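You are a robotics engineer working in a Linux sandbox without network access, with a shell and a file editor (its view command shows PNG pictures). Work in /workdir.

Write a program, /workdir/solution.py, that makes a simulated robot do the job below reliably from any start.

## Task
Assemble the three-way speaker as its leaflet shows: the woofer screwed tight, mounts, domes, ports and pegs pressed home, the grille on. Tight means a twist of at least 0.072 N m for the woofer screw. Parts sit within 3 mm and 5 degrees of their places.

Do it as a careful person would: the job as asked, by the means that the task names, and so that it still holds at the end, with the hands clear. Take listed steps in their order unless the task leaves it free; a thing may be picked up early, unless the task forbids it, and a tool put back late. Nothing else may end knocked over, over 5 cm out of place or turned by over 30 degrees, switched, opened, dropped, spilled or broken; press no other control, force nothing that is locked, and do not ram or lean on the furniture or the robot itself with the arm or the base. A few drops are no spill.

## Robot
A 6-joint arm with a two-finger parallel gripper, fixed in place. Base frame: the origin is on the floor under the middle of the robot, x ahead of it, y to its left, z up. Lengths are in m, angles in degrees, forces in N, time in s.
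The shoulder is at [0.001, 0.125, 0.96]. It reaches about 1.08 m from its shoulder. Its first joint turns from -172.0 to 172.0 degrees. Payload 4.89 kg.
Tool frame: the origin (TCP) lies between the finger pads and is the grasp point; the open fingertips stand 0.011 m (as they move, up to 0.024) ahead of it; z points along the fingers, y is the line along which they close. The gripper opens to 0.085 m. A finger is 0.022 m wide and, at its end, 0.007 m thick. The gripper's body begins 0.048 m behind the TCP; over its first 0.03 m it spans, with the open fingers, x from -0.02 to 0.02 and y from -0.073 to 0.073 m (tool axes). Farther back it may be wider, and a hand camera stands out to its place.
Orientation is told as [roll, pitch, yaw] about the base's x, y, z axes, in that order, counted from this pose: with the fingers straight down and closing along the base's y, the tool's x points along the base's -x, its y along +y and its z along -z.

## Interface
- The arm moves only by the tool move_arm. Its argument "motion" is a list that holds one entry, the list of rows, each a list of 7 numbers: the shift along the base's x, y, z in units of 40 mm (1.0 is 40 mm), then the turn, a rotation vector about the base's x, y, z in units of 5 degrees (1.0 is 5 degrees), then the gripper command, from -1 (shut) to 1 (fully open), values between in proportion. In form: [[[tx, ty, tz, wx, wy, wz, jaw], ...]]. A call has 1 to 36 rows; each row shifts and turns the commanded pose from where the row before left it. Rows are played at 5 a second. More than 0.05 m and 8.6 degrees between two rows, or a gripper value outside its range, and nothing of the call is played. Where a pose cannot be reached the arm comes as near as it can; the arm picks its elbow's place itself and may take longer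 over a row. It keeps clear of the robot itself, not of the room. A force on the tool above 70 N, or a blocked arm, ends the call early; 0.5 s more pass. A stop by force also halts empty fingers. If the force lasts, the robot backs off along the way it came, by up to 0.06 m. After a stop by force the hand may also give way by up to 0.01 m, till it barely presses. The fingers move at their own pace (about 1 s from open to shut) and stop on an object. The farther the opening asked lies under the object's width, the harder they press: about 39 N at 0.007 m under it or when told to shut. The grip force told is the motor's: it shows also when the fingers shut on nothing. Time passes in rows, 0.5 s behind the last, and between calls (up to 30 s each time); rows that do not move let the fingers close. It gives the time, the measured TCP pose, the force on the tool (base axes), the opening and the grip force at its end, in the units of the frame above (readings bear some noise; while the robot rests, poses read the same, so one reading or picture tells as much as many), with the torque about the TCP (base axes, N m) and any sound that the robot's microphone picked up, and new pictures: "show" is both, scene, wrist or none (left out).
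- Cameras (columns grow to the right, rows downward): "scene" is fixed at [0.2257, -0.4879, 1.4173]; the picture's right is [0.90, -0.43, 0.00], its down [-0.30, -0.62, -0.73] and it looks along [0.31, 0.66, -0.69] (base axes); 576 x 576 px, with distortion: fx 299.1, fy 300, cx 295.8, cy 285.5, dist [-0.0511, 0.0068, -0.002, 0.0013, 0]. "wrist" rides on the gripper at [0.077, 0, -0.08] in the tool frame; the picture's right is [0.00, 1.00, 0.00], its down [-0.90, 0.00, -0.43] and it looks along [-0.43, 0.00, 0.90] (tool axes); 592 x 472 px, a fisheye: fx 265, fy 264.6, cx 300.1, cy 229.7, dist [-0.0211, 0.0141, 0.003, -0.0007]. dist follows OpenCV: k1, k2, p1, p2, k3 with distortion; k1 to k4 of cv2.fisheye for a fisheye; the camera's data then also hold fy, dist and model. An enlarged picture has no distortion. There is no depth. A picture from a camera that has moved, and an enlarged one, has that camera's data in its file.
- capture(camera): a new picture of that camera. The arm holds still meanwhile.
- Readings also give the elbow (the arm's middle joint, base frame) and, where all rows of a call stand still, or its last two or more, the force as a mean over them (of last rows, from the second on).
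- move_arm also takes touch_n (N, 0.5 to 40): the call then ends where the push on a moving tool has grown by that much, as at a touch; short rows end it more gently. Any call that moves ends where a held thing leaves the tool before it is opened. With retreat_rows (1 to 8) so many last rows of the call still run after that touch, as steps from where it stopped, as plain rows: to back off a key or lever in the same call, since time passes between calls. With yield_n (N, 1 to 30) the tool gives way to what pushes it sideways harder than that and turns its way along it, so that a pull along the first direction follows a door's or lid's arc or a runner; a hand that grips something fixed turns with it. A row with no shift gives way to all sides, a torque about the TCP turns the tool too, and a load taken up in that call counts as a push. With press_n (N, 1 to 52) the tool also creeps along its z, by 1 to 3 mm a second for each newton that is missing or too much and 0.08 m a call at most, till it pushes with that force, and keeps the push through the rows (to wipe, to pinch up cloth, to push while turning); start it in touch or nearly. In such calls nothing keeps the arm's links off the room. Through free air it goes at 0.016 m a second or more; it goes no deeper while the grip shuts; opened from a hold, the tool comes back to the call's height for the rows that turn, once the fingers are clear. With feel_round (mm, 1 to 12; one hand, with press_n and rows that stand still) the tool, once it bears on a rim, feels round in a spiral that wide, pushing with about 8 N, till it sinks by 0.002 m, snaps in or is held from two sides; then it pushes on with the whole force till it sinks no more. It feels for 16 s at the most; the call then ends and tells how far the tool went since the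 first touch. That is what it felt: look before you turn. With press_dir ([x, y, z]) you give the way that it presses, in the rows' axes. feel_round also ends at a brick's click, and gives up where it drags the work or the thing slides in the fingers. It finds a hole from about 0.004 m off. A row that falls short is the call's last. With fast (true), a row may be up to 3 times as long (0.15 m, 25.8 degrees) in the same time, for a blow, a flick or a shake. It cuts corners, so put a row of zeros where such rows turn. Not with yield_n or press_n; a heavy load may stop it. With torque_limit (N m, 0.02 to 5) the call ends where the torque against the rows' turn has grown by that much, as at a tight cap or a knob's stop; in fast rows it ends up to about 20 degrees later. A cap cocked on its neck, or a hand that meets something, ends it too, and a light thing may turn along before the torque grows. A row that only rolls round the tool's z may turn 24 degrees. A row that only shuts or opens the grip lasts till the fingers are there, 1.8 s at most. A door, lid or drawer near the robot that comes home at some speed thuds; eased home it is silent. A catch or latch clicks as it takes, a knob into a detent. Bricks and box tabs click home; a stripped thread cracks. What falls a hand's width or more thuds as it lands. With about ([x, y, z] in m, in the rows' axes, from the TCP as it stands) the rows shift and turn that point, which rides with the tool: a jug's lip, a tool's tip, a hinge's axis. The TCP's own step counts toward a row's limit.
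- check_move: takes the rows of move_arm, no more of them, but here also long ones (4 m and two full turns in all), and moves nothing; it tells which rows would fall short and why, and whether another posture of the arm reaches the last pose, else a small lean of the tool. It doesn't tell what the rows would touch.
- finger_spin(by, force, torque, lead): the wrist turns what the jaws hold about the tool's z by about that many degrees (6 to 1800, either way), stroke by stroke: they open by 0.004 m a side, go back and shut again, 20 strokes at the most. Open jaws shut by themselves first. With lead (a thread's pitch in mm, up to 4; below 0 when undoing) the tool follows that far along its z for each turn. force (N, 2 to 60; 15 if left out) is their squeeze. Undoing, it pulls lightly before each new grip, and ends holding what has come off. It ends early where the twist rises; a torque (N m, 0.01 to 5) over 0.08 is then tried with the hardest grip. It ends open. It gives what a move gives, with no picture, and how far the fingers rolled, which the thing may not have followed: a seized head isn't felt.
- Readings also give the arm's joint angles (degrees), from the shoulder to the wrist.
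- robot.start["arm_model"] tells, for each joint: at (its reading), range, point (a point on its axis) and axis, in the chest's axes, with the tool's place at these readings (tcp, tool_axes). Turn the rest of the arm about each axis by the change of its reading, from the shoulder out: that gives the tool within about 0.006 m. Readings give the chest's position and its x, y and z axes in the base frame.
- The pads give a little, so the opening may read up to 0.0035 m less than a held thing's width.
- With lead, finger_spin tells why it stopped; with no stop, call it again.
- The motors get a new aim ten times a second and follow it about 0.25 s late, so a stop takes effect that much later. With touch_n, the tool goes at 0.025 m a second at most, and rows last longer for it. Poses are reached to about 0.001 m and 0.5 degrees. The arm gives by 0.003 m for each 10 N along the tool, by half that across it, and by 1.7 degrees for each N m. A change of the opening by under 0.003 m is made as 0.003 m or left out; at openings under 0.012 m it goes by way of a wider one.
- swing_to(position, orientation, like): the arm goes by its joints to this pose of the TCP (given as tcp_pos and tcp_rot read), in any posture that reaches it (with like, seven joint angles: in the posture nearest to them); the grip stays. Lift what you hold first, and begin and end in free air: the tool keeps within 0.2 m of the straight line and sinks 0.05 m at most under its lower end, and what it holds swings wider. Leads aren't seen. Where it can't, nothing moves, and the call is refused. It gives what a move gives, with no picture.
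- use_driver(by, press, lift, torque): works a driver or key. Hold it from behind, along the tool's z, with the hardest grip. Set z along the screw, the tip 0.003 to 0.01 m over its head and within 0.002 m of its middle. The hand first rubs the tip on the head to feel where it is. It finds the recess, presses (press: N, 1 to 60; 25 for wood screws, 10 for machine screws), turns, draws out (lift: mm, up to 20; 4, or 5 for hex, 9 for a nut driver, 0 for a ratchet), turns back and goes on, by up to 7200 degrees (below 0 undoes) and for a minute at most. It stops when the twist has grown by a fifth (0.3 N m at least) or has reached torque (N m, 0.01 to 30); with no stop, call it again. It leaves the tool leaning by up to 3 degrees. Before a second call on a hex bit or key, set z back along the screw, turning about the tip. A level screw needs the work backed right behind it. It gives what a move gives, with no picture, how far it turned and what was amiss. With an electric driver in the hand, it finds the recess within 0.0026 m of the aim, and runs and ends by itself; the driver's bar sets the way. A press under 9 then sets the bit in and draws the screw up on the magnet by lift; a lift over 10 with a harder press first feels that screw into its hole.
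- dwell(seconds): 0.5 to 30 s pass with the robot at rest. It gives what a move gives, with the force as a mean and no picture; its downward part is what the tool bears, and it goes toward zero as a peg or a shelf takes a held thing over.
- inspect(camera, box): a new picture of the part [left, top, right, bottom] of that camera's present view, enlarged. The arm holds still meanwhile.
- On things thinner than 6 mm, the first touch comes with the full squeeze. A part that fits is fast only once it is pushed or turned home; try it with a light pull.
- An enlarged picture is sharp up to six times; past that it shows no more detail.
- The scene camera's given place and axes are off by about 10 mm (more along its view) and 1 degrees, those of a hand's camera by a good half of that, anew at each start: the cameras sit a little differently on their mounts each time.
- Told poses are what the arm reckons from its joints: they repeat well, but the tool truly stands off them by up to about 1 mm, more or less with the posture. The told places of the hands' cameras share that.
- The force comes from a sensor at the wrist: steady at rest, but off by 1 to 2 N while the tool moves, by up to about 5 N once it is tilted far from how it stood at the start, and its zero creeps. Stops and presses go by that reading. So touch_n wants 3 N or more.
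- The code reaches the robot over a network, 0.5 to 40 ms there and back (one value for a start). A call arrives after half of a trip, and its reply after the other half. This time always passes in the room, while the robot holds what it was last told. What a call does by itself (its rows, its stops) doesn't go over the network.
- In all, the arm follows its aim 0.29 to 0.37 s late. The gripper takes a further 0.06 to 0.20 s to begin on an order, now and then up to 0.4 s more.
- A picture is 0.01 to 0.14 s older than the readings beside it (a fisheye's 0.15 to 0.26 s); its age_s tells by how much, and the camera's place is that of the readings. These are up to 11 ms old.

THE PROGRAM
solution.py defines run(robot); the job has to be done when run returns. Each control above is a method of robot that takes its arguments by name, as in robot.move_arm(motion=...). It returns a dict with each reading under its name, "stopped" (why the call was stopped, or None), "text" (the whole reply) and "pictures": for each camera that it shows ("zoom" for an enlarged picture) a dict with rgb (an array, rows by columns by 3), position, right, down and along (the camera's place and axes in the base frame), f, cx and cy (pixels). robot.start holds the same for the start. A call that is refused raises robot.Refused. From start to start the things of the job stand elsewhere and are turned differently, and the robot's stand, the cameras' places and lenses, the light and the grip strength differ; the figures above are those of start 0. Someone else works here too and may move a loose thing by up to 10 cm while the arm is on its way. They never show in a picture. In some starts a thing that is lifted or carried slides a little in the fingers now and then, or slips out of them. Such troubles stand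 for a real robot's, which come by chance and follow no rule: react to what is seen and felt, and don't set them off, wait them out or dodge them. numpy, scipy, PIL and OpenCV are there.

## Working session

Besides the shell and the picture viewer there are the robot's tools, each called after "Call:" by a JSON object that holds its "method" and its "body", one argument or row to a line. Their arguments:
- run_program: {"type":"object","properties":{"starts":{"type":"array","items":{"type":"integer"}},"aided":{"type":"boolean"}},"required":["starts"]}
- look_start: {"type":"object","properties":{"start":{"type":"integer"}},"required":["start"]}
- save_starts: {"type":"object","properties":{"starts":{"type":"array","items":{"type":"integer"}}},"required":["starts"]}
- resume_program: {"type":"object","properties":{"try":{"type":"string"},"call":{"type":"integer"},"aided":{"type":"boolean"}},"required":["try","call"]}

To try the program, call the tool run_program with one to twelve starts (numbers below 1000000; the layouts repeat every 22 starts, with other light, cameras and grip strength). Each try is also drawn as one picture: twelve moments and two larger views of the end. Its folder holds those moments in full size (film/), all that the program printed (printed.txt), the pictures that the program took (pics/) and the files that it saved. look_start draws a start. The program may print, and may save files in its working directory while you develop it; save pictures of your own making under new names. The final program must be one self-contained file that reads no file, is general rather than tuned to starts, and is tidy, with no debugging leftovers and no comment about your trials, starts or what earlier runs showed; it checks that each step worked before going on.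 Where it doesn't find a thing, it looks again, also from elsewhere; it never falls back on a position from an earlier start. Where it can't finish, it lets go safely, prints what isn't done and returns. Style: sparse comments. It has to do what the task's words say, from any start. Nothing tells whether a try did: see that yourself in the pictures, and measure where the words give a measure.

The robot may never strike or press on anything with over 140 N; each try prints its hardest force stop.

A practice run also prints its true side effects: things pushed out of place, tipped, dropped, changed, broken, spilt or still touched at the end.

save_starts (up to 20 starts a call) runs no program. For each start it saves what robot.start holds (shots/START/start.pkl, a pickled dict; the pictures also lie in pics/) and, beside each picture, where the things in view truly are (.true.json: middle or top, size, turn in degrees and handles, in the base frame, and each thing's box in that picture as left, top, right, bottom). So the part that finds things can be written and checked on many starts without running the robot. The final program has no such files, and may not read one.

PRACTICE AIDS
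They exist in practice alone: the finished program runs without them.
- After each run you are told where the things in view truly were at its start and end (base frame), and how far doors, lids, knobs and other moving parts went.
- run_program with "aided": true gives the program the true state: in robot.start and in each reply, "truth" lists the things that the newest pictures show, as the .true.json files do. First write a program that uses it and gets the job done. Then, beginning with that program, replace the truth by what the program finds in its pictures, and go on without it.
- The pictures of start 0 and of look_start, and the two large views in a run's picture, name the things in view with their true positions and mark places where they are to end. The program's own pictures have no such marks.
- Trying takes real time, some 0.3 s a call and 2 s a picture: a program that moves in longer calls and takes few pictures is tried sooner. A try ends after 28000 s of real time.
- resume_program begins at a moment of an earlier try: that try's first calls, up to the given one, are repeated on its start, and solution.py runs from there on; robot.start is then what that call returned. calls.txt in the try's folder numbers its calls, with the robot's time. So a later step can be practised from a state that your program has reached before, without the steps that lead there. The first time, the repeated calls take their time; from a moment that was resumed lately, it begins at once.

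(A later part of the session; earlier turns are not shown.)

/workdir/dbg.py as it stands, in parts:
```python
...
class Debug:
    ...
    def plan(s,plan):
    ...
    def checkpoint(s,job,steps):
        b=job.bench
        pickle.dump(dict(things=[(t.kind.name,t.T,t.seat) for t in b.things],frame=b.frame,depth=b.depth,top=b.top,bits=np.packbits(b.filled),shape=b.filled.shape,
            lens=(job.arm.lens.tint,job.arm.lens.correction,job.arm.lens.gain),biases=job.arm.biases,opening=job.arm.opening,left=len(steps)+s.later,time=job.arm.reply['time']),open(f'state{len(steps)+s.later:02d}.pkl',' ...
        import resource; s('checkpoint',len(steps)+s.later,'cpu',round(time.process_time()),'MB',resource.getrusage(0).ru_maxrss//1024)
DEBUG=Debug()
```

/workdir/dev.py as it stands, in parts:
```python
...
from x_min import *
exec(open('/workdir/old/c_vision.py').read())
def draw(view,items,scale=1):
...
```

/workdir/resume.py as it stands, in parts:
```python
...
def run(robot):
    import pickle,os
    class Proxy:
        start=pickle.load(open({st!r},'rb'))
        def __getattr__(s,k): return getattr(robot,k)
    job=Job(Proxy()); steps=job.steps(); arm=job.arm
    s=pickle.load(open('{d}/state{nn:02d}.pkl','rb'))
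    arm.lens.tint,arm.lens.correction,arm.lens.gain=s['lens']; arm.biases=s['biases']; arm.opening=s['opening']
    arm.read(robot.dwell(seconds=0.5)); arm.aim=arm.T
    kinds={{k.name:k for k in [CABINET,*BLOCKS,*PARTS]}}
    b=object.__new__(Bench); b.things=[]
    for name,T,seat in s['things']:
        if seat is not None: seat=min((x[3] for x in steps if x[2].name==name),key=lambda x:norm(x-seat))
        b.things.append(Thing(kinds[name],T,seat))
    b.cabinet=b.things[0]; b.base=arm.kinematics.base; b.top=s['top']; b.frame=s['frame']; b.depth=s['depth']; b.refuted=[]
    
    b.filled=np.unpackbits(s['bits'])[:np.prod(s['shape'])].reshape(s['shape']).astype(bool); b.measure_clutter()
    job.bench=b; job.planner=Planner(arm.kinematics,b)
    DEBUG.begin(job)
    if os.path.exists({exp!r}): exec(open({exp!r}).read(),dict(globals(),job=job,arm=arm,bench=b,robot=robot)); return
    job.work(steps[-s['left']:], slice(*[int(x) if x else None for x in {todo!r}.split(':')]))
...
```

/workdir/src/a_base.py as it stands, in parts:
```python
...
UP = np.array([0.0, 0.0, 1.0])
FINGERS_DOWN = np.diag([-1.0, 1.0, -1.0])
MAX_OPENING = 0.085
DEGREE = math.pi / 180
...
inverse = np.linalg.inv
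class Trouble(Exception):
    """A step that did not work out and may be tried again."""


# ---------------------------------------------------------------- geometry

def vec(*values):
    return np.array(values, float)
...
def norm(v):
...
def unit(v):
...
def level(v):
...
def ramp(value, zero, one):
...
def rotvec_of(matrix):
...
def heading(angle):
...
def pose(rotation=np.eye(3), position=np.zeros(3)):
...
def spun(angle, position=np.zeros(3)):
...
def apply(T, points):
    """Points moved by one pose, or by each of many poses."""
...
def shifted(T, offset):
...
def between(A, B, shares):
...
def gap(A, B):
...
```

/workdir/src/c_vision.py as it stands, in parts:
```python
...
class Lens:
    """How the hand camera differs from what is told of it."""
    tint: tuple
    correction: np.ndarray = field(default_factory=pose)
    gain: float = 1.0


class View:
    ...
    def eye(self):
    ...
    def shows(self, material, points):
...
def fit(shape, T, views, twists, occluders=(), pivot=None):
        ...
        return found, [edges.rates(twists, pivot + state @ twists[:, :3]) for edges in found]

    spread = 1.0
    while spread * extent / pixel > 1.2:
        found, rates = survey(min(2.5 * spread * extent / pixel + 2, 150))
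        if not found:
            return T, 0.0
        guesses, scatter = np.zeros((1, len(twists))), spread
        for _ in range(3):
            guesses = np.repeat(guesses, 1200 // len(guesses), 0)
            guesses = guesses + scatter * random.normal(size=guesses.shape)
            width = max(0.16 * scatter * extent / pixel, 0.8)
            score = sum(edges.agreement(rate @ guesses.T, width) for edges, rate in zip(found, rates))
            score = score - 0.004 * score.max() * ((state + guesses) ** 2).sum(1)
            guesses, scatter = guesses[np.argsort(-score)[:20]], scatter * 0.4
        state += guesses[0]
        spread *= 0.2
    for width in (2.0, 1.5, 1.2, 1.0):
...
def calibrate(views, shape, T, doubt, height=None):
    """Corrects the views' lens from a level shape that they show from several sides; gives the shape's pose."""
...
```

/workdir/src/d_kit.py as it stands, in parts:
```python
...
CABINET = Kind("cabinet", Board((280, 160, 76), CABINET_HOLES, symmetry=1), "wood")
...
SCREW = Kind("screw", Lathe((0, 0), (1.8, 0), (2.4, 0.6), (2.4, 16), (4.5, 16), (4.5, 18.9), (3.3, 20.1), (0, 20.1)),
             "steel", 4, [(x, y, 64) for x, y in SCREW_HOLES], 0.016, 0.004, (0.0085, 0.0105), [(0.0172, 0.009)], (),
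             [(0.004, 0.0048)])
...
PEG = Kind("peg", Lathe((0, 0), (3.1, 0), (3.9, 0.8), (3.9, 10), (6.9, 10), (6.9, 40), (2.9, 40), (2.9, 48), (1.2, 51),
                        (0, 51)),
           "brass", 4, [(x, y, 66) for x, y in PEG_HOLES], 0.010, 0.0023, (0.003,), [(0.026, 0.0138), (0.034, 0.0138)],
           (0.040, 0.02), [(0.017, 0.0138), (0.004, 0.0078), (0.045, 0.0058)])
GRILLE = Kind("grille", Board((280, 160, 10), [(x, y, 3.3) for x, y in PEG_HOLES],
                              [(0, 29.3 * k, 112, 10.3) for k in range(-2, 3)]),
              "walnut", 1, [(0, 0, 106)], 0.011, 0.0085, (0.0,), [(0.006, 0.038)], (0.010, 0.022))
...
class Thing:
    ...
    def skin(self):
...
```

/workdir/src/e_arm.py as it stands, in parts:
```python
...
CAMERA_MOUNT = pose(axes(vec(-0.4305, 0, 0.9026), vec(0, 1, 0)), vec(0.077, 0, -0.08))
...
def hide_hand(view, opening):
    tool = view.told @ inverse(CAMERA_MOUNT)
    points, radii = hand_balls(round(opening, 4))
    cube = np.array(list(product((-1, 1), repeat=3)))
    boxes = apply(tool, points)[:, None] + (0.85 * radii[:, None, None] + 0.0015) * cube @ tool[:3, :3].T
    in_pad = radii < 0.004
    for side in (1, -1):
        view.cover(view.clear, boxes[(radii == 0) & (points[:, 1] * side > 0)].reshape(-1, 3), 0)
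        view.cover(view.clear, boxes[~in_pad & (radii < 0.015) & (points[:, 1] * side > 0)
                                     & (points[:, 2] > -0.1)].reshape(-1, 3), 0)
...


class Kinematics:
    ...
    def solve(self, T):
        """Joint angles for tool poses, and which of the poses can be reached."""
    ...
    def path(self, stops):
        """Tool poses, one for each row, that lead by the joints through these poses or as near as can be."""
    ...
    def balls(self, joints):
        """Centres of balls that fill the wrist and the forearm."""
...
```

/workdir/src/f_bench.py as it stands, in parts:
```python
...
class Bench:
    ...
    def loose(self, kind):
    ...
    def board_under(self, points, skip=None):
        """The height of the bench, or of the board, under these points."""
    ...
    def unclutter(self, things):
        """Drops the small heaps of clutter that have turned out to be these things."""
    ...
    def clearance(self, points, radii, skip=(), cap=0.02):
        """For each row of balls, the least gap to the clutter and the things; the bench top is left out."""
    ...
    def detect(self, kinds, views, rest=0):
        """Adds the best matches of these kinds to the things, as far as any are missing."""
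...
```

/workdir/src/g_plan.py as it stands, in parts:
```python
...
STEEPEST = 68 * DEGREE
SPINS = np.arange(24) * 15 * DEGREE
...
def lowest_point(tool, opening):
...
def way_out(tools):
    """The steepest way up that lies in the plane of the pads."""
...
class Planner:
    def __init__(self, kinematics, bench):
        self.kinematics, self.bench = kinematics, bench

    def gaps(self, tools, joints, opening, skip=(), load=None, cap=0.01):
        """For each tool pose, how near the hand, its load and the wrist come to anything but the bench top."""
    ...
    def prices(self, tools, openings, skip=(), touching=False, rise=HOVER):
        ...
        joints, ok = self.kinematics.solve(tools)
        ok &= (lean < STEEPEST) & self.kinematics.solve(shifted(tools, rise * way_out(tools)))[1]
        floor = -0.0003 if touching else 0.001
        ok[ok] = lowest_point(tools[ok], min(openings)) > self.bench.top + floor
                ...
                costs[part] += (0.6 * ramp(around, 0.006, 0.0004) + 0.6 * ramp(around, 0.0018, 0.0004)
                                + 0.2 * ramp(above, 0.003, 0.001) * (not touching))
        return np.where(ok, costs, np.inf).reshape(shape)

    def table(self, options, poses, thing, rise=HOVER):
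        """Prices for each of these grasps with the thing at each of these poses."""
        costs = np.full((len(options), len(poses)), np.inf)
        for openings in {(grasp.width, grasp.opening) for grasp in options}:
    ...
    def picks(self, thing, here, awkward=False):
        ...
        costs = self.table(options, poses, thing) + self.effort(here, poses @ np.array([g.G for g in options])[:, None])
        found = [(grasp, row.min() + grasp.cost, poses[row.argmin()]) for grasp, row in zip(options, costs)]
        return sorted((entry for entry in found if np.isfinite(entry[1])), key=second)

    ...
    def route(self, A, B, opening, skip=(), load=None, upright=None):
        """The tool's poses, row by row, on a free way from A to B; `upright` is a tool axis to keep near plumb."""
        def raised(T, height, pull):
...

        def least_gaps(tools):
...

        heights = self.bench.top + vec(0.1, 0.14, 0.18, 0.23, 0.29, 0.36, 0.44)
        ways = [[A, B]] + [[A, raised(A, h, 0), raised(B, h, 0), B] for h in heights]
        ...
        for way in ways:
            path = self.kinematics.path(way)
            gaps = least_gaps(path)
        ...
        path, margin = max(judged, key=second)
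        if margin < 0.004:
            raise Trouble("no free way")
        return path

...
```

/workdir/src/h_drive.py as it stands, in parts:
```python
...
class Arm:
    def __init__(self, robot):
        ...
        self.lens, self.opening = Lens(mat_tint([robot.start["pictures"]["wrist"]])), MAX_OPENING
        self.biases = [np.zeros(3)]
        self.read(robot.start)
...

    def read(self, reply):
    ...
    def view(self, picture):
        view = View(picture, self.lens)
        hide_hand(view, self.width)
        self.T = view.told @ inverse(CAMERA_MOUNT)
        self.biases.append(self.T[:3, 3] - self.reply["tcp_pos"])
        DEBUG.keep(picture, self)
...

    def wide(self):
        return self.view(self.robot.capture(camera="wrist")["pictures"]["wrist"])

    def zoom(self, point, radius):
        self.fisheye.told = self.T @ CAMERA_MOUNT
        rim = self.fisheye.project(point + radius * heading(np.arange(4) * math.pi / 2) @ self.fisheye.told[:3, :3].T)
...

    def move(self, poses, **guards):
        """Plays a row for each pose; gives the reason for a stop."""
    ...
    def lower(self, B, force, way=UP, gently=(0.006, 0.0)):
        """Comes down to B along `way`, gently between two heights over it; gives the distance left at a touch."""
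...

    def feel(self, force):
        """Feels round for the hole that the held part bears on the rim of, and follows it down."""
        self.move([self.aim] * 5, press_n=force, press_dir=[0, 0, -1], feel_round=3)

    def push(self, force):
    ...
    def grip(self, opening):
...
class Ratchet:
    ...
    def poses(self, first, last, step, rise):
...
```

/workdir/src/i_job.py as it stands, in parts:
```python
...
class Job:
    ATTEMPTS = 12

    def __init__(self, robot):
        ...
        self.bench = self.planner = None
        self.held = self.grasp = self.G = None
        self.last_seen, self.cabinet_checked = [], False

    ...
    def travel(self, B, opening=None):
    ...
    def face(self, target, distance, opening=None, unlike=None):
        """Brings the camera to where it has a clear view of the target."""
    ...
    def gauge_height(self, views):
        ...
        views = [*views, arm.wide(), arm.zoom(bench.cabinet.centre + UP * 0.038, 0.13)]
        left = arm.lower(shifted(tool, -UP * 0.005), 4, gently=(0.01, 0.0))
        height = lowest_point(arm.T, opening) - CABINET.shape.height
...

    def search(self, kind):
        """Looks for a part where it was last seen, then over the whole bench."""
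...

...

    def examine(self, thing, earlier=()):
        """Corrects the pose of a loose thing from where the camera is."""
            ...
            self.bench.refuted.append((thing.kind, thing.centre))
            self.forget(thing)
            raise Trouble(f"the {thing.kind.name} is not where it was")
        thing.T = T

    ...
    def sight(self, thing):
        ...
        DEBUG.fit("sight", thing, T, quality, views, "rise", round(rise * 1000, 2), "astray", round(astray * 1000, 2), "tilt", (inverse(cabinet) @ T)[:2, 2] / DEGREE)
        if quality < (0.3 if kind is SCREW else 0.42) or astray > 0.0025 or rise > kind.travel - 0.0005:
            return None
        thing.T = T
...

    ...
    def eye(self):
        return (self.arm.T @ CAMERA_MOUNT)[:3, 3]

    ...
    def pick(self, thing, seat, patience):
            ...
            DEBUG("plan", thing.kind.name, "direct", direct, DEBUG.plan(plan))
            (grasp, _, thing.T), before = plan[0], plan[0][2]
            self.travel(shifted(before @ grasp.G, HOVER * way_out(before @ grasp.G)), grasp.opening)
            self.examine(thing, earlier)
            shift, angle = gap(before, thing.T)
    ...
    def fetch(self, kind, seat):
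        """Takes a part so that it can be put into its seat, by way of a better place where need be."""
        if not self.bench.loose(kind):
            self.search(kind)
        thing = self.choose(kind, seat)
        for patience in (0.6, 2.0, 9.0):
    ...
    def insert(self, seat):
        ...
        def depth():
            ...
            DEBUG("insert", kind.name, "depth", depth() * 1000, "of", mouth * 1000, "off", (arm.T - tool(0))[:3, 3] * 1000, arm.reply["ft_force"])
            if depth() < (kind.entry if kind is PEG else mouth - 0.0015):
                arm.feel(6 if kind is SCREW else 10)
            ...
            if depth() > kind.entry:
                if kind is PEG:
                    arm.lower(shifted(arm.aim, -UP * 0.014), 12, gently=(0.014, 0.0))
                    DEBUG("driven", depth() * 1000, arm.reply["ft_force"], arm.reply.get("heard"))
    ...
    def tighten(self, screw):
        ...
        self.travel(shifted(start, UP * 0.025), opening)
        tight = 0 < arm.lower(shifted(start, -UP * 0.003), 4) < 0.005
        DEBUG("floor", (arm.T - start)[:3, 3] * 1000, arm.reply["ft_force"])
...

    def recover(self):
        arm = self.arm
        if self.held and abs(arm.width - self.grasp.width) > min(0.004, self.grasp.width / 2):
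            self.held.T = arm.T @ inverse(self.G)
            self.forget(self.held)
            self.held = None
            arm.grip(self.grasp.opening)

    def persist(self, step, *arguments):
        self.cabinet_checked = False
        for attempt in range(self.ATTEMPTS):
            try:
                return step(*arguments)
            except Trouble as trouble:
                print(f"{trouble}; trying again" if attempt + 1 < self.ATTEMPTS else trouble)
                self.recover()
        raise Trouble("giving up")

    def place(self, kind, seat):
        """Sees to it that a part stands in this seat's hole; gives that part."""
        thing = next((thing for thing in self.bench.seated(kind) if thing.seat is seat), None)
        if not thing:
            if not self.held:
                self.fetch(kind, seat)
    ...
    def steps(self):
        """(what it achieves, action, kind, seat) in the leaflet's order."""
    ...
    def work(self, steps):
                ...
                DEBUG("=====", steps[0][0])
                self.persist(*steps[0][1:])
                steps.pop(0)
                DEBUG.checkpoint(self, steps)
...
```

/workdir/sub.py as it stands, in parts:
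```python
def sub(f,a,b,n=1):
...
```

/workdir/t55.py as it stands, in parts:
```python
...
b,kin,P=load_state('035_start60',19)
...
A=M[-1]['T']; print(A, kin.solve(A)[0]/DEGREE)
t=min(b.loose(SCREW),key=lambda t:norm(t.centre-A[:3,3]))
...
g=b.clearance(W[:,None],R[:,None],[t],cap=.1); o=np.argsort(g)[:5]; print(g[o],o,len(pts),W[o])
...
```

```bash
cd /workdir && cat > e1.py <<'E'
from sub import sub, between
sub('a_base.py','''    """A step that did not work out and may be tried again."""
''','''    """A step that did not work out and may be tried again."""

    def __init__(self, message, tries=1):
        super().__init__(message)
        self.tries = tries
''')
sub('c_vision.py','''    gain: float = 1.0
''','''    gain: float = 1.0
    mount: np.ndarray = field(default_factory=lambda: CAMERA_MOUNT)     # its told pose in the tool's frame
''')
sub('e_arm.py','tool = view.told @ inverse(CAMERA_MOUNT)','tool = view.told @ inverse(view.lens.mount)')
sub('h_drive.py','self.biases = [np.zeros(3)]','self.biases, self.mount_readings = [np.zeros(3)], []')
sub('h_drive.py','''        hide_hand(view, self.width)
        self.T = view.told @ inverse(CAMERA_MOUNT)
''','''        if len(self.biases) < 36:
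            self.locate_camera(view)
        hide_hand(view, self.width)
        self.T = view.told @ inverse(self.lens.mount)
''')
sub('h_drive.py','''    def wide(self):''','''    def locate_camera(self, view):
        """Tells a shift of the camera on the hand from a bias of the pose readings, which does not turn with the hand."""
        tool = view.told @ inverse(CAMERA_MOUNT)
        self.mount_readings.append(np.column_stack([tool[:3, :3], np.eye(3), tool[:3, 3] - self.reply["tcp_pos"]]))
        system = np.vstack([*self.mount_readings, 0.1 * np.eye(3, 7, 3)])
        shift = np.linalg.lstsq(system[:, :6], system[:, 6], rcond=None)[0][:3]
        self.lens.mount = shifted(CAMERA_MOUNT, shift * (norm(shift) > 0.0007))

    def wide(self):''')
sub('h_drive.py','self.fisheye.told = self.T @ CAMERA_MOUNT','self.fisheye.told = self.T @ self.lens.mount')
sub('h_drive.py','''    def feel(self, force):
        """Feels round for the hole that the held part bears on the rim of, and follows it down."""
        self.move([self.aim] * 5, press_n=force, press_dir=[0, 0, -1], feel_round=3)
''','''    def feel(self, force, radius):
        """Feels round, so many mm wide, for the hole on whose rim the held part bears; tells whether it sank in."""
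        stop = self.move([self.aim] * 5, press_n=force, press_dir=[0, 0, -1], feel_round=radius)
        DEBUG("feel", self.reply["text"].replace("\\n", " ")[:400])
        return "sank" in str(stop) or "snap" in str(self.reply.get("heard"))
''')
# gauge
between('i_job.py','        left = arm.lower(shifted(tool, -UP * 0.005), 4, gently=(0.01, 0.0))','    def search(self, kind):','''        left = arm.lower(shifted(tool, -UP * 0.009), 4, gently=(0.014, 0.0))
        height = lowest_point(arm.T, opening) - CABINET.shape.height
        arm.shift(UP * 0.05)
        if not left or abs(height - bench.top) > 0.007:
            raise Trouble("the cabinet's top was not felt where it was seen")
        T = calibrate(views, CABINET.shape, bench.cabinet.T, 0.003, height)
        DEBUG("height", height - bench.top, arm.lens.correction[:3, 3] * 1000, rotvec_of(arm.lens.correction[:3, :3]) / DEGREE, arm.lens.gain, arm.lens.mount[:3, 3] * 1000)
        for thing in bench.things:
            thing.T, thing.views = shifted(thing.T, UP * (height - bench.top)), []
        bench.cabinet.T, bench.top = T, height

''')
between('i_job.py','    def search(self, kind):','    def examine(self','''    def look_for(self, kind, places):
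        """Looks at one place after the other until a missing part of this kind shows."""
        bench, missing = self.bench, self.bench.missing(kind)
        for place in places:
            target = level(place) + UP * (bench.board_under(place[None])[0] + 0.01)
            for distance in (0.3, 0.4):
                with suppress(Trouble):
                    self.face(target, distance + 0.1 * (kind is GRILLE), MAX_OPENING)
                    break
            views = [self.arm.zoom(target, 0.15), self.arm.wide()]
            for rest in range(len(kind.rests)):
                bench.detect([kind], views, rest)
                if bench.missing(kind) < missing:
                    bench.unclutter(bench.loose(kind))
                    return True
        return False

    def search(self, kind):
        """Looks for a lost part where it was last seen, and over the whole bench if no other is at hand."""
        bench, places, self.last_seen = self.bench, self.last_seen, []
        self.look_for(kind, places)
        tiles = sorted(bench.tiles(), key=lambda tile: norm(tile - [bench.cabinet.centre, *places][-1]))
        if not bench.loose(kind) and not self.look_for(kind, [*tiles, bench.cabinet.centre]):
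            bench.refuted.clear()
            raise Trouble(f"no loose {kind.name} was found", tries=4)

    def forget(self, thing):
        self.bench.things.remove(thing)
        self.last_seen.append(thing.centre)

''')
sub('i_job.py','''            self.forget(thing)
            self.search(thing.kind)
''','''            self.forget(thing)
''')
sub('i_job.py','''        if not self.bench.loose(kind):
            self.search(kind)
        thing = self.choose''','''        self.search(kind)
        thing = self.choose''')
sub('i_job.py','''            (grasp, _, thing.T), before = plan[0], plan[0][2]
''','''            (grasp, _, thing.T), before = plan[0], plan[0][2]
            self.grasp = grasp
''')
sub('i_job.py','for _ in range(3):\n            self.travel(tool(mouth + 0.018))','for feeling_radius in (3, 4, 5):\n            self.travel(tool(mouth + 0.018))')
between('i_job.py','            if depth() < (kind.entry if kind is PEG','                if kind is PEG:\n','''            deep_enough = depth() > (kind.entry if kind is PEG else mouth - 0.0015)
            doubt = 0.0 if deep_enough or arm.feel(6 if kind is SCREW else 10, feeling_radius) else 0.005
            DEBUG("felt", depth() * 1000, "off", (arm.T - tool(0))[:3, 3] * 1000, gap(arm.T, tool(0))[1] / DEGREE, doubt) if not deep_enough else None
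            if depth() > kind.entry + doubt:
''')
sub('d_kit.py','0.010, 0.0023, (0.003,)','0.010, 0.003, (0.003,)')
sub('i_job.py','''        if quality < (0.3 if kind is SCREW else 0.42) or astray > 0.0025 or rise > kind.travel - 0.0005:
''','''        highest = kind.travel - (0.0025 if kind is PEG else 0.0005)
        if quality < (0.3 if kind is SCREW else 0.42) or astray > 0.0025 or rise > highest:
''')
sub('i_job.py','tight = 0 < arm.lower(shifted(start, -UP * 0.003), 4) < 0.005','tight = 0 < arm.lower(shifted(start, -UP * 0.005), 4, gently=(0.008, 0.0)) < 0.007')
between('i_job.py','    def recover(self):','    def place(self','''    def recover(self):
        arm = self.arm
        if self.grasp:
            self.planner.spurned.append(self.grasp)
        if self.held and abs(arm.width - self.grasp.width) > min(0.004, self.grasp.width / 2):
            self.held.T = arm.T @ inverse(self.G)
            self.forget(self.held)
            self.held = None
            arm.grip(self.grasp.opening)

    def persist(self, step, *arguments):
        tries = self.TRIES
        while tries > 0:
            try:
                return step(*arguments)
            except Trouble as trouble:
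                tries -= trouble.tries
                print(f"{trouble}; trying again" if tries > 0 else trouble)
                DEBUG("TROUBLE", trouble)
                self.recover()
        raise Trouble("giving up")

''')
sub('i_job.py','ATTEMPTS = 12','TRIES = 12')
sub('i_job.py','''                self.persist(*steps[0][1:])
''','''                self.cabinet_checked, self.grasp, self.planner.spurned = False, None, []
                self.persist(*steps[0][1:])
''')
sub('i_job.py','''        self.held = self.grasp = self.G = None''','''        self.held = self.grasp = self.G = None''')
sub('i_job.py','return (self.arm.T @ CAMERA_MOUNT)[:3, 3]','return (self.arm.T @ self.arm.lens.mount)[:3, 3]')
# planner
sub('g_plan.py','''        self.kinematics, self.bench = kinematics, bench
''','''        self.kinematics, self.bench = kinematics, bench
        self.spurned = []       # grasps with which the present step has gone wrong
''')
sub('g_plan.py','''        ok &= (lean < STEEPEST) & self.kinematics.solve(shifted(tools, rise * way_out(tools)))[1]
''','''        raised, reachable = self.kinematics.solve(shifted(tools, rise * way_out(tools)))
        ok &= (lean < STEEPEST) & reachable
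''')
sub('g_plan.py','''                                + 0.2 * ramp(above, 0.003, 0.001) * (not touching))
''','''                                + 0.2 * ramp(above, 0.003, 0.001) * (not touching))
        if ok.any():
            wrists = self.kinematics.balls(np.array([joints[ok], (joints + raised)[ok] / 2, raised[ok]]))
            room = self.bench.clearance(wrists, self.kinematics.BALL_RADII, skip, cap=0.012).min(0)
            costs[ok] += np.where(room > 0.0004, 1.5 * ramp(room, 0.012, 0.0004), np.inf)
''')
sub('g_plan.py','''        found = [(grasp, row.min() + grasp.cost, poses[row.argmin()]) for grasp, row in zip(options, costs)]
''','''        for failure in self.spurned:
            costs[[abs(g.width - failure.width) < 0.002 and gap(g.G, failure.G)[1] < 0.2 for g in options]] += 0.5
        found = [(grasp, row.min() + grasp.cost, poses[row.argmin()]) for grasp, row in zip(options, costs)]
''')
between('g_plan.py','        heights = self.bench.top + vec(0.1,','            path = self.kinematics.path(way)','''        def roomier(T):
            options = shifted(T, 0.04 * unit(heading(SPINS[::2]) + UP * vec(0.2, 1)[:, None, None]).reshape(-1, 3))
            return options[np.where(self.kinematics.solve(options)[1], least_gaps(options), -1).argmax()]

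        def ways():
            heights = self.bench.top + vec(0.1, 0.14, 0.18, 0.23, 0.29, 0.36, 0.44)
            yield A, B
            for h in heights:
                yield A, raised(A, h, 0), raised(B, h, 0), B
            for pull, h in product((0.06, 0.14, 0.25), heights):
                yield (A, raised(A, min(h, A[2, 3] + 0.04), 0), raised(A, h, pull), raised(B, h, pull),
                       raised(B, min(h, B[2, 3] + 0.04), 0), B)
            for (C, D), pull, h in product([(roomier(A), roomier(B))], (0, 0.14), heights):
                yield A, C, raised(C, h, pull), raised(D, h, pull), D, B

        ends, judged = least_gaps(np.array([A, B])), []
        for way in ways():
''')
sub('g_plan.py','        if margin < 0.004:\n','        if margin < min(0.003, ends.min() - 0.003):\n')
E
python3 e1.py && python3 build.py && sed -i "s/lens=(job.arm.lens.tint,job.arm.lens.correction,job.arm.lens.gain),biases/lens=(job.arm.lens.tint,job.arm.lens.correction,job.arm.lens.gain),mount=job.arm.lens.mount,biases/" dbg.py && sed -i "s/arm.biases=s\['biases'\];/arm.biases=s['biases']; arm.lens.mount=s.get('mount',CAMERA_MOUNT);/" resume.py && cat >> t55.py <<'E'
G=inverse(t.T)@shifted(A,-UP*.06)
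load=apply(inverse(G),SCREW.shape.skin[::5])
for B in [pose(FINGERS_DOWN,vec(.35,-.62,.78)), spun(1.,vec(.3,-.6,.78))@pose(FINGERS_DOWN)]:
    p=P.route(A,B,.02,[t],load); print(len(p),p[:4,:3,3],P.gaps(p,kin.solve(p)[0],.02,[t],load,cap=.05)[0][:8])
E
export OMP_NUM_THREADS=1; python3 t55.py | tail -12; (python3 t33.py 0 1 2 3 4 5 6 7 8 9 10 > /tmp/a.txt & python3 t33.py 11 12 13 14 15 16 17 18 19 20 21 > /tmp/b.txt; wait); cat /tmp/a.txt /tmp/b.txt | cut -c1-170
```

```text
221.5 11 [ 0.3375 -0.8518  0.7465]
222.9 2 [ 0.3377 -0.8517  0.747 ]
224.4 5 [ 0.3376 -0.8515  0.806 ]
[ 0.0979 -0.8804  0.7205] [ 0.2718 -0.6938  0.9725]
22 [[ 0.3376 -0.8123  0.8138]
 [ 0.3376 -0.8123  0.8138]
 [ 0.3376 -0.8123  0.8207]
 [ 0.3376 -0.8123  0.8207]] [0.0322 0.0322 0.0318 0.0318 0.0349 0.0394 0.0348 0.0309]
16 [[ 0.3376 -0.8123  0.8138]
 [ 0.3376 -0.8123  0.8138]
 [ 0.3376 -0.8123  0.8207]
 [ 0.3376 -0.8123  0.8207]] [0.0322 0.0322 0.0318 0.0318 0.0397 0.0338 0.0383 0.05  ]
== 0: rows 918 cpu 33
   press peg lean 32
   press peg lean 32
== 1: rows 979 cpu 33
   screw RELAY cost 4.68/6.38 grasp 2.59 w 21/26 lean 22>23 r 0.93>0.73 z 722.8
== 2: rows 998 cpu 46
   peg RELAY cost 4.51/4.52 grasp 1.85 w 51/62 lean 30>0 r 0.59>0.76 z 725.9
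== 3: rows 915 cpu 30
== 4: rows 946 cpu 36
   strokes 0/338 0/330 19/112 6/142
== 5: rows 873 cpu 41
   screw RELAY cost 2.90/4.50 grasp 1.68 w 9/14 lean 22>22 r 0.95>0.63 z 722.3
   FAIL screw picks 0 at [0.615 0.274 0.723]
== 6: rows 917 cpu 31
== 7: rows 914 cpu 36
== 8: rows 910 cpu 43
   screw RELAY cost 2.84/4.70 grasp 1.85 w 21/32 lean 37>8 r 1.02>0.54 z 723.3
== 9: rows 994 cpu 40
== 10: rows 851 cpu 28
== 11: rows 924 cpu 38
   screw  cost 2.48/5.15 grasp 1.10 w 9/20 lean 45>38 r 0.77>0.74 z 793.2
== 12: rows 894 cpu 36
== 13: rows 901 cpu 53
== 14: rows 893 cpu 44
   FAIL peg picks 0 at [0.607 0.396 0.726]
== 15: rows 966 cpu 39
   peg RELAY cost 3.27/3.90 grasp 1.50 w 51/62 lean 30>0 r 0.75>0.54 z 726.4
== 16: rows 1015 cpu 53
   screw RELAY cost 2.59/4.44 grasp 1.40 w 20/31 lean 0>0 r 0.61>0.66 z 722.9
   screw RELAY cost 2.92/5.17 grasp 1.85 w 21/32 lean 37>8 r 0.90>0.68 z 722.9
   peg RELAY cost 3.70/4.13 grasp 1.85 w 51/62 lean 30>0 r 0.84>0.72 z 727.5
== 17: rows 931 cpu 39
   screw  cost 2.58/5.91 grasp 1.80 w 9/14 lean 52>30 r 0.68>0.85 z 794.0
== 18: rows 971 cpu 30
== 19: rows 908 cpu 44
== 20: rows 1042 cpu 57
   screw RELAY cost 5.47/8.77 grasp 2.20 w 21/32 lean 52>22 r 0.87>0.69 z 722.5
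   screw  cost 2.77/5.56 grasp 1.10 w 9/20 lean 45>38 r 0.69>0.65 z 794.2
   peg RELAY cost 3.45/4.13 grasp 1.38 w 51/62 lean 45>4 r 0.88>0.55 z 727.1
== 21: rows 1013 cpu 49
   screw RELAY cost 2.78/6.26 grasp 1.85 w 21/32 lean 45>30 r 0.87>0.83 z 723.1
```

Call:
{"method": "run_program", "body": {
  "starts": [61,60,27,58,42,43]
}}

```text
start 61: the program ran to its end; ended at 1394 s after 730 calls; force stops 0; side effects: none; picture: runs/036_start61/film.png
truly, at the start (base frame, m): three-way cabinet middle [0.767, 0.325, 0.758], turned 135.0 degrees; square woofer middle [0.985, 0.236, 0.753], turned -54.0 degrees; slatted grille middle [0.528, 0.599, 0.725], turned -34.0 degrees; midrange mount middle [0.516, 0.286, 0.74], turned 73.0 degrees; dome midrange middle [0.953, 0.113, 0.739], turned -135.0 degrees; tweeter mount middle [0.608, 0.258, 0.735], turned 134.0 degrees; dome tweeter middle [0.749, -0.013, 0.734], turned -41.0 degrees; bass port middle [0.665, 0.099, 0.736], turned -49.0 degrees; bass port middle [0.922, -0.071, 0.736], turned -96.0 degrees; grille peg middle [0.543, 0.626, 0.737], turned -65.0 degrees; grille peg middle [0.524, 0.182, 0.727], turned 145.0 degrees; grille peg middle [0.348, 0.54, 0.727], turned 27.0 degrees; peg block middle [0.424, 0.396, 0.73], turned -45.0 degrees
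truly, at the end (base frame, m): three-way cabinet middle [0.767, 0.323, 0.758], turned 135.0 degrees; square woofer middle [0.81, 0.279, 0.785], turned -45.0 degrees; slatted grille middle [0.767, 0.323, 0.831], turned -45.0 degrees; midrange mount middle [0.75, 0.34, 0.782], turned 58.0 degrees; dome midrange middle [0.75, 0.34, 0.795], turned -120.0 degrees; tweeter mount middle [0.697, 0.394, 0.787], turned 150.0 degrees; dome tweeter middle [0.697, 0.394, 0.8], turned -12.0 degrees; bass port middle [0.684, 0.337, 0.778], turned -92.0 degrees; bass port middle [0.754, 0.406, 0.778], turned -149.0 degrees; grille peg middle [0.632, 0.367, 0.812], turned -76.0 degrees; grille peg middle [0.726, 0.459, 0.812], turned 44.0 degrees; leaflet middle [0.935, 0.556, 0.853], turned -44.0 degrees; electric cross screwdriver middle [1.018, 0.01, 0.879], turned 44.0 degrees; screw block middle [0.788, 0.025, 0.73], turned -45.0 degrees; cross screwdriver middle [1.077, 0.069, 0.821], turned 44.0 degrees
truly, parts that move: way bar (green end pushed in: it drives in; red: o slides from -5 (shut) to 5 (open) mm: 5 at the start, 5 to 5 on the way, 5 at the end; electric cross screwdriver shaft turns from 0 (shut) to 360 (open) degrees: 0 at the start, 0 to 0 on the way, 0 at the end
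the fingers met something over the grille; trying again
the grille is not where it was; trying again
no loose grille was found; trying again
The speaker is assembled.

start 60: the program ran to its end; ended at 1486 s after 707 calls; force stops 0; side effects: none; picture: runs/036_start60/film.png
truly, at the start (base frame, m): three-way cabinet middle [0.495, -0.566, 0.758], turned -135.0 degrees; square woofer middle [0.411, -0.795, 0.753], turned 27.0 degrees; slatted grille middle [0.804, -0.41, 0.725], turned -158.0 degrees; midrange mount middle [0.647, -0.613, 0.74], turned -106.0 degrees; dome midrange middle [0.285, -0.744, 0.739], turned 6.0 degrees; tweeter mount middle [0.438, -0.389, 0.735], turned -33.0 degrees; dome tweeter middle [0.061, -0.698, 0.734], turned 117.0 degrees; bass port middle [0.305, -0.487, 0.736], turned 71.0 degrees; bass port middle [0.387, -0.506, 0.736], turned -126.0 degrees; grille peg middle [0.732, -0.496, 0.736], turned 14.0 degrees; grille peg middle [0.736, -0.4, 0.736], turned -163.0 degrees; grille peg middle [0.836, -0.364, 0.727], turned 105.0 degrees; grille peg middle [0.467, -0.28, 0.727], turned -17.0 degrees; electric cross screwdriver middle [0.155, -0.754, 0.879], turned -50.0 degrees; screw block middle [0.202, -0.612, 0.73], turned -135.0 degrees; way bar (green end pushed in: it drives in; red: o middle [0.151, -0.757, 0.828], slid to 0.005 (shut -0.005, open 0.005)
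truly, at the end (base frame, m): three-way cabinet middle [0.49, -0.565, 0.758], turned -135.0 degrees; square woofer middle [0.534, -0.521, 0.785], turned 45.0 degrees; slatted grille middle [0.49, -0.565, 0.831], turned -135.0 degrees; midrange mount middle [0.473, -0.582, 0.782], turned -120.0 degrees; dome midrange middle [0.473, -0.582, 0.795], turned 21.0 degrees; tweeter mount middle [0.419, -0.636, 0.787], turned -48.0 degrees; dome tweeter middle [0.419, -0.636, 0.8], turned 145.0 degrees; bass port middle [0.477, -0.648, 0.778], turned 47.0 degrees; bass port middle [0.407, -0.578, 0.778], turned 46.0 degrees; grille peg middle [0.626, -0.522, 0.812], turned -149.0 degrees; grille peg middle [0.354, -0.608, 0.812], turned 151.0 degrees; grille peg middle [0.533, -0.429, 0.812], turned 44.0 degrees; electric cross screwdriver middle [0.155, -0.754, 0.879], turned -50.0 degrees; leaflet middle [0.631, -0.849, 0.853], turned -135.0 degrees; cross screwdriver middle [0.209, -0.817, 0.821], turned -50.0 degrees; screw block middle [0.202, -0.612, 0.73], turned -135.0 degrees
truly, parts that move: way bar (green end pushed in: it drives in; red: o slides from -5 (shut) to 5 (open) mm: 5 at the start, 5 to 5 on the way, 5 at the end
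the screw could not be taken where it was; trying again
the screw could not be taken where it was; trying again
the screw could not be taken where it was; trying again
the screw could not be taken where it was; trying again
the screw could not be taken where it was; trying again
the fingers met something over the screw; trying again
The speaker is assembled.

start 27: the program ran to its end; ended at 1271 s after 659 calls; force stops 0; side effects: none; picture: runs/036_start27/film.png
truly, at the start (base frame, m): three-way cabinet middle [0.742, 0.318, 0.758], turned -45.0 degrees; square woofer middle [1.001, 0.23, 0.753], turned -152.0 degrees; slatted grille middle [0.532, 0.561, 0.725], turned -44.0 degrees; midrange mount middle [0.542, 0.315, 0.74], turned -48.0 degrees; dome midrange middle [0.802, 0.105, 0.739], turned -37.0 degrees; tweeter mount middle [0.893, 0.192, 0.735], turned 136.0 degrees; dome tweeter middle [0.921, 0.077, 0.734], turned 45.0 degrees; bass port middle [0.599, 0.259, 0.736], turned 21.0 degrees; bass port middle [0.75, -0.052, 0.735], turned 169.0 degrees; grille peg middle [0.508, 0.658, 0.737], turned 23.0 degrees; grille peg middle [0.429, 0.3, 0.727], turned -85.0 degrees; grille peg middle [0.566, 0.172, 0.727], turned -162.0 degrees; grille peg middle [0.499, 0.236, 0.727], turned -45.0 degrees; peg block middle [0.424, 0.396, 0.73], turned -45.0 degrees
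truly, at the end (base frame, m): three-way cabinet middle [0.742, 0.318, 0.758], turned -45.0 degrees; square woofer middle [0.697, 0.361, 0.785], turned -135.0 degrees; slatted grille middle [0.742, 0.318, 0.831], turned -45.0 degrees; midrange mount middle [0.759, 0.301, 0.782], turned -63.0 degrees; dome midrange middle [0.759, 0.301, 0.795], turned -22.0 degrees; tweeter mount middle [0.813, 0.247, 0.787], turned 137.0 degrees; dome tweeter middle [0.813, 0.247, 0.8], turned 60.0 degrees; bass port middle [0.824, 0.305, 0.778], turned 119.0 degrees; bass port middle [0.755, 0.235, 0.778], turned 166.0 degrees; grille peg middle [0.878, 0.276, 0.812], turned -90.0 degrees; grille peg middle [0.785, 0.182, 0.812], turned -119.0 degrees; leaflet middle [0.874, 0.591, 0.853], turned -46.0 degrees; screw block middle [0.788, 0.025, 0.73], turned -45.0 degrees; peg block middle [0.424, 0.396, 0.73], turned -45.0 degrees
The speaker is assembled.

start 58: the program ran to its end; ended at 1469 s after 740 calls; force stops 0; side effects: none; picture: runs/036_start58/film.png
truly, at the start (base frame, m): three-way cabinet middle [0.742, 0.318, 0.758], turned -45.0 degrees; square woofer middle [0.991, 0.256, 0.753], turned 123.0 degrees; slatted grille middle [0.504, 0.542, 0.725], turned -50.0 degrees; midrange mount middle [0.589, 0.268, 0.74], turned -8.0 degrees; dome midrange middle [0.899, -0.082, 0.739], turned -50.0 degrees; tweeter mount middle [0.799, 0.095, 0.735], turned 37.0 degrees; dome tweeter middle [0.771, -0.037, 0.734], turned -134.0 degrees; bass port middle [0.895, 0.128, 0.736], turned -53.0 degrees; bass port middle [0.64, 0.152, 0.736], turned 5.0 degrees; grille peg middle [0.384, 0.307, 0.727], turned 178.0 degrees; grille peg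 middle [0.519, 0.38, 0.727], turned -165.0 degrees; grille peg middle [0.374, 0.337, 0.727], turned -133.0 degrees; grille peg middle [0.606, 0.396, 0.727], turned 119.0 degrees
truly, at the end (base frame, m): three-way cabinet middle [0.742, 0.319, 0.758], turned -45.0 degrees; square woofer middle [0.698, 0.364, 0.785], turned 135.0 degrees; slatted grille middle [0.743, 0.32, 0.831], turned -45.0 degrees; midrange mount middle [0.759, 0.302, 0.782], turned -24.0 degrees; dome midrange middle [0.759, 0.302, 0.795], turned -19.0 degrees; tweeter mount middle [0.813, 0.249, 0.787], turned 50.0 degrees; dome tweeter middle [0.813, 0.249, 0.8], turned -105.0 degrees; bass port middle [0.756, 0.237, 0.778], turned -162.0 degrees; bass port middle [0.825, 0.306, 0.778], turned 134.0 degrees; grille peg middle [0.785, 0.184, 0.812], turned 15.0 degrees; leaflet middle [0.845, 0.544, 0.853], turned -51.0 degrees; screw block middle [0.788, 0.025, 0.73], turned -45.0 degrees
truly, parts that move: way bar (green end pushed in: it drives in; red: o slides from -5 (shut) to 5 (open) mm: 5 at the start, 5 to 5 on the way, 5 at the end; electric cross screwdriver shaft turns from 0 (shut) to 360 (open) degrees: 0 at the start, 0 to 0 on the way, 0 at the end
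the tweeter mount is not where it was; trying again
the peg is not where it was; trying again
the peg is not where it was; trying again
no loose peg was found; trying again
The speaker is assembled.

start 42: the program ran to its end; ended at 1374 s after 692 calls; force stops 0; side effects: none; picture: runs/036_start42/film.png
truly, at the start (base frame, m): three-way cabinet middle [0.636, -0.354, 0.758], turned -135.0 degrees; square woofer middle [0.515, -0.523, 0.753], turned -134.0 degrees; slatted grille middle [0.877, -0.088, 0.725], turned -127.0 degrees; woofer screw middle [0.667, -0.629, 0.723], turned -13.0 degrees; woofer screw middle [0.678, -0.523, 0.723], turned -106.0 degrees; woofer screw middle [0.464, -0.218, 0.723], turned -159.0 degrees; midrange mount middle [0.594, -0.16, 0.74], turned 130.0 degrees; dome midrange middle [0.44, -0.447, 0.739], turned -108.0 degrees; tweeter mount middle [0.558, -0.255, 0.735], turned -128.0 degrees; dome tweeter middle [0.249, -0.593, 0.734], turned -42.0 degrees; bass port middle [0.472, -0.298, 0.736], turned -180.0 degrees; bass port middle [0.399, -0.281, 0.736], turned 50.0 degrees; grille peg middle [0.876, 0.005, 0.735], turned -118.0 degrees; grille peg middle [0.812, -0.15, 0.737], turned -21.0 degrees; grille peg middle [0.922, -0.034, 0.727], turned -36.0 degrees; grille peg middle [0.739, 0.06, 0.727], turned 154.0 degrees
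truly, at the end (base frame, m): three-way cabinet middle [0.635, -0.354, 0.758], turned -135.0 degrees; square woofer middle [0.679, -0.31, 0.785], turned -135.0 degrees; slatted grille middle [0.635, -0.354, 0.831], turned -135.0 degrees; midrange mount middle [0.618, -0.371, 0.782], turned 70.0 degrees; dome midrange middle [0.618, -0.371, 0.795], turned -93.0 degrees; tweeter mount middle [0.565, -0.425, 0.787], turned -143.0 degrees; dome tweeter middle [0.565, -0.425, 0.8], turned -10.0 degrees; bass port middle [0.552, -0.368, 0.778], turned 165.0 degrees; bass port middle [0.622, -0.437, 0.778], turned 122.0 degrees; grille peg middle [0.771, -0.312, 0.812], turned 104.0 degrees; grille peg middle [0.593, -0.49, 0.812], turned -91.0 degrees; grille peg middle [0.5, -0.397, 0.812], turned 0.0 degrees; grille peg middle [0.677, -0.218, 0.812], turned 104.0 degrees; electric cross screwdriver middle [0.418, -0.624, 0.879], turned -39.0 degrees; leaflet middle [0.897, -0.521, 0.853], turned -139.0 degrees; cross screwdriver middle [0.483, -0.676, 0.821], turned -39.0 degrees
the woofer slid in the fingers; trying again
stopped in row 17: the held thing left the tool; trying again
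the screw slid in the fingers; trying again
The speaker is assembled.

start 43: the program ran to its end; ended at 1632 s after 870 calls; force stops 0; side effects: none; picture: runs/036_start43/film.png
truly, at the start (base frame, m): three-way cabinet middle [0.8, 0.1, 0.758], turned -90.0 degrees; square woofer middle [0.836, -0.116, 0.753], turned -171.0 degrees; slatted grille middle [0.792, 0.463, 0.725], turned -112.0 degrees; midrange mount middle [0.649, 0.208, 0.74], turned 170.0 degrees; dome midrange middle [0.614, 0.036, 0.739], turned -159.0 degrees; tweeter mount middle [0.621, 0.122, 0.735], turned -65.0 degrees; dome tweeter middle [0.682, -0.187, 0.734], turned -82.0 degrees; bass port middle [0.561, -0.075, 0.736], turned -30.0 degrees; bass port middle [0.947, -0.109, 0.736], turned -42.0 degrees; grille peg middle [0.583, 0.394, 0.727], turned 137.0 degrees; grille peg middle [0.566, 0.343, 0.727], turned -98.0 degrees; grille peg middle [0.769, 0.382, 0.737], turned -177.0 degrees; peg block middle [0.63, 0.38, 0.73], turned -90.0 degrees
truly, at the end (base frame, m): three-way cabinet middle [0.799, 0.1, 0.758], turned -90.0 degrees; square woofer middle [0.798, 0.162, 0.785], turned 180.0 degrees; slatted grille middle [0.799, 0.1, 0.831], turned -90.0 degrees; midrange mount middle [0.8, 0.076, 0.782], turned 171.0 degrees; dome midrange middle [0.8, 0.076, 0.795], turned 180.0 degrees; tweeter mount middle [0.8, 0.0, 0.787], turned -79.0 degrees; dome tweeter middle [0.8, 0.0, 0.8], turned -67.0 degrees; bass port middle [0.849, 0.032, 0.778], turned 108.0 degrees; bass port middle [0.751, 0.032, 0.778], turned -157.0 degrees; grille peg middle [0.732, 0.225, 0.812], turned 106.0 degrees; grille peg middle [0.734, -0.027, 0.812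], turned 42.0 degrees; leaflet middle [1.112, 0.162, 0.853], turned -91.0 degrees; screw block middle [0.625, -0.14, 0.73], turned -90.0 degrees
truly, parts that move: way bar (green end pushed in: it drives in; red: o slides from -5 (shut) to 5 (open) mm: 5 at the start, 5 to 5 on the way, 5 at the end; electric cross screwdriver shaft turns from 0 (shut) to 360 (open) degrees: 0 at the start, 0 to 0 on the way, 0 at the end
stopped in row 5: the held thing left the tool; trying again
the screw was not gripped; trying again
the screw is not where it was; trying again
the screw slid in the fingers; trying again
the screw slid in the fingers; trying again
the midrange mount is not where it was; trying again
the midrange mount is not where it was; trying again
the midrange mount is not where it was; trying again
the midrange mount is not where it was; trying again
the midrange mount is not where it was; trying again
the midrange mount is not where it was; trying again
the midrange mount is not where it was; trying again
no loose midrange mount was found; trying again
stopped in row 7: the held thing left the tool; trying again
The speaker is assembled.
```

```bash
cd /workdir; cat > tr <<'E'
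#!/bin/bash
# tr RUN : the steps that had trouble
python3 - "$@" <<'P'
import sys,re
L=open(f'/workdir/runs/{sys.argv[1]}/log.txt').read().split('=====')
for s in L:
    if 'TROUBLE' in s and (len(sys.argv)<3 or sys.argv[2] in s.splitlines()[0]):
        print('==',s.splitlines()[0])
        for l in s.splitlines()[1:-1]:
            if not re.search("register|stroke|torque_limit|checkpoint|move {'press| feel " + ('' if 'cand' in sys.argv else '|cand'),l): print(re.sub(' +',' ',l[:7]+l[13:]).replace('[ ','[')[:150])
P
E
chmod +x tr; ./tr 036_start61 grille cand | head -50; ./tr 036_start43 midrange cand | head -60
```

```text
==  grille home
1280.5 plan grille direct True cost 0.45/0.51 grasp 0.25 w 38/49 lean 0>0 r 0.76>0.78 z 825.6
1285.1 #129 examine grille q 0.93 d [-0.16 0.15 0. ] rot [0. 0. -0.06]
1288.7 move {'touch_n': 4} | stopped in row 7: touch | F [0.0, -0.4, 1.8] err [-0.44 0.11 6.69]
1290.0 TROUBLE the fingers met something over the grille
1290.0 plan grille direct True cost 0.91/0.97 grasp 0.25 w 38/49 lean 0>0 r 0.76>0.78 z 825.6
1291.8 #130 examine grille q 0.15 d [-0.23 -0.31 0. ] rot [0. 0. -3.03]
1291.8 TROUBLE the grille is not where it was
1339.8 TROUBLE no loose grille was found
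1357.3 cand grille [483. 659. 725.] 0.33 0.92 0.99 0.65
1357.3 plan grille direct True cost 1.27/1.38 grasp 1.10 w 38/49 lean 12>12 r 0.78>0.78 z 825.6
1362.4 #131 examine grille q 0.95 d [-0.21 0.1 0. ] rot [0. 0. -0.07]
1368.7 grip grille width 0.0374 miss [0.25 0.11 0.34] left 0 air 4.193
1374.9 #132 regauge grille q 0.93 d [-0.06 -0.22 -0.15] rot [-0.04 -0.14 -0.06]
1378.6 insert grille depth 10.49 of 11 off [0.11 0.15 0.51] [-1.2, -0.3, 2.4]
1381.2 #135 sight grille q 0.92 d [-0.09 0.04 -1.47] rot [-0.02 0.13 -0.04] rise 0.53 astray 0.09 tilt [-0.08 -0.11]
1388.8 push None 0.0223 [-3.7, -1.1, 16.2]
1391.4 #138 sight grille q 0.97 d [0.27 0.32 -0.08] rot [0.11 -0.09 0.05] rise 0.45 astray 0.4 tilt [-0.1 0.03]
==  midrange mount home
 810.8 plan midrange mount direct True cost 0.30/0.76 grasp 0.25 w 60/71 lean 0>0 r 0.63>0.74 z 763.6
 817.0 #67 examine midrange mount q 0.4 d [-0.44 0.01 0. ] rot [0. 0. 0.]
 817.0 TROUBLE the midrange mount is not where it was
 820.5 cand midrange mount [633. 123. 739.] 0.53 0.17 1 0.39
 820.5 cand midrange mount [569. -48. 739.] 0.43 0.13 0.57 0.26
 820.5 cand midrange mount [620. 124. 751.] 0.69 0.18 1 0.52
 820.5 cand midrange mount [570. -60. 747.] 0.53 0.12 0.68 0.33
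 820.5 cand midrange mount [943. -90. 747.] 0.36 0.06 0.77 0.13
 820.5 cand midrange mount [764. 179. 819.] 0.35 0.46 1 0.47
 820.5 cand midrange mount [530. 127. 747.] 0.34 0.04 0.55 0.77
 820.5 cand midrange mount [794. 191. 823.] 0.32 0.48 1 0.34
 820.5 cand midrange mount [779. 157. 834.] 0.31 0.55 1 0.31
 825.5 #68 examine midrange mount q 0.21 d [7.93 1.77 -0.63] rot [1.39 -56.77 -163.62]
 825.5 TROUBLE the midrange mount is not where it was
 828.0 cand midrange mount [574. -63. 739.] 0.45 0.07 0.59 0.36
 828.0 cand midrange mount [546. -56. 739.] 0.41 0.03 0.47 0.58
 828.0 cand midrange mount [932. -90. 739.] 0.34 0.09 0.8 0.19
 828.0 cand midrange mount [629. 121. 739.] 0.34 0.22 1 0.35
 828.0 cand midrange mount [522. -252. 747.] 0.54 0.06 0.37 0.87
 828.0 cand midrange mount [568. -73. 747.] 0.53 0.12 0.54 0.48
 828.0 cand midrange mount [540. -60. 747.] 0.45 0.03 0.38 0.79
 828.0 cand midrange mount [615. 117. 747.] 0.44 0.27 1 0.74
 828.0 cand midrange mount [937. -92. 747.] 0.44 0.09 0.93 0.33
 828.0 cand midrange mount [801. 68. 753.] 0.42 0.42 0 0.48
 828.0 cand midrange mount [801. 68. 753.] 0.42 0.42 0 0.48
 828.0 cand midrange mount [573. -62. 739.] 0.45 0.14 0.59 0.44
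 828.0 cand midrange mount [546. -57. 739.] 0.41 0.02 0.47 0.61
 828.0 cand midrange mount [934. -89. 739.] 0.34 0.05 0.84 0.23
 828.0 cand midrange mount [629. 117. 739.] 0.34 0.35 1 0.49
 832.0 cand midrange mount [523. -199. 739.] 0.55 0.05 0.32 0.86
 832.0 cand midrange mount [936. -92. 739.] 0.32 0.08 0.95 0.25
 832.0 cand midrange mount [799. 72. 754.] 0.47 0.34 0 0.56
 832.0 cand midrange mount [799. 72. 754.] 0.47 0.33 0 0.56
 832.0 cand midrange mount [804. 73. 751.] 0.47 0.26 1 0.57
 832.0 cand midrange mount [804. 74. 751.] 0.47 0.26 0 0.57
 832.0 cand midrange mount [799. 72. 754.] 0.47 0.32 0 0.55
 832.0 cand midrange mount [804. 73. 751.] 0.47 0.26 0 0.57
 832.0 cand midrange mount [804. 74. 751.] 0.47 0.27 0 0.57
 832.0 cand midrange mount [522. -199. 739.] 0.55 0.01 0.32 0.85
 832.0 cand midrange mount [931. -92. 739.] 0.32 0.06 0.93 0.16
 839.1 cand midrange mount [614. 131. 739.] 0.53 0.2 0.99 0.38
 839.1 cand midrange mount [518. 203. 739.] 0.52 0.13 0.42 0.85
 839.1 cand midrange mount [539. -34. 739.] 0.47 0.05 0.32 0.6
 839.1 cand midrange mount [566. -40. 739.] 0.43 0.15 0.52 0.23
 839.1 cand midrange mount [624. 123. 747.] 0.72 0.17 1 0.57
 839.1 cand midrange mount [564. -48. 747.] 0.53 0.11 0.65 0.39
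 839.1 cand midrange mount [762. 181. 818.] 0.34 0.48 1 0.39
 839.1 cand midrange mount [784. 203. 824.] 0.33 0.28 0.84 0.45
 843.4 #69 examine midrange mount q 0.12 d [-39.52 22.64 -63.3 ] rot [-102.99 0.93 147.25]
 843.4 TROUBLE the midrange mount is not where it was
 846.0 cand midrange mount [523. -322. 739.] 0.55 0.24 0.35 0.81
 846.0 cand midrange mount [633. 127. 739.] 0.52 0.12 0.99 0.34
 846.0 cand midrange mount [574. -59. 739.] 0.38 0.06 0.58 0.28
 846.0 cand midrange mount [936. -83. 739.] 0.36 0.07 0.81 0.21
 846.0 cand midrange mount [972. 659. 739.] 0.34 0.05 0.72 0.15
 846.0 cand midrange mount [624. 120. 747.] 0.67 0.1 0.99 0.55
 846.0 cand midrange mount [522. -321. 747.] 0.55 0.08 0.27 0.79
 846.0 cand midrange mount [938. -89. 747.] 0.46 0.11 0.92 0.34
 846.0 cand midrange mount [572. -68. 747.] 0.44 0.04 0.51 0.39Traceback (most recent call last):
  File "<stdin>", line 7, in <module>
BrokenPipeError: [Errno 32] Broken pipe
```

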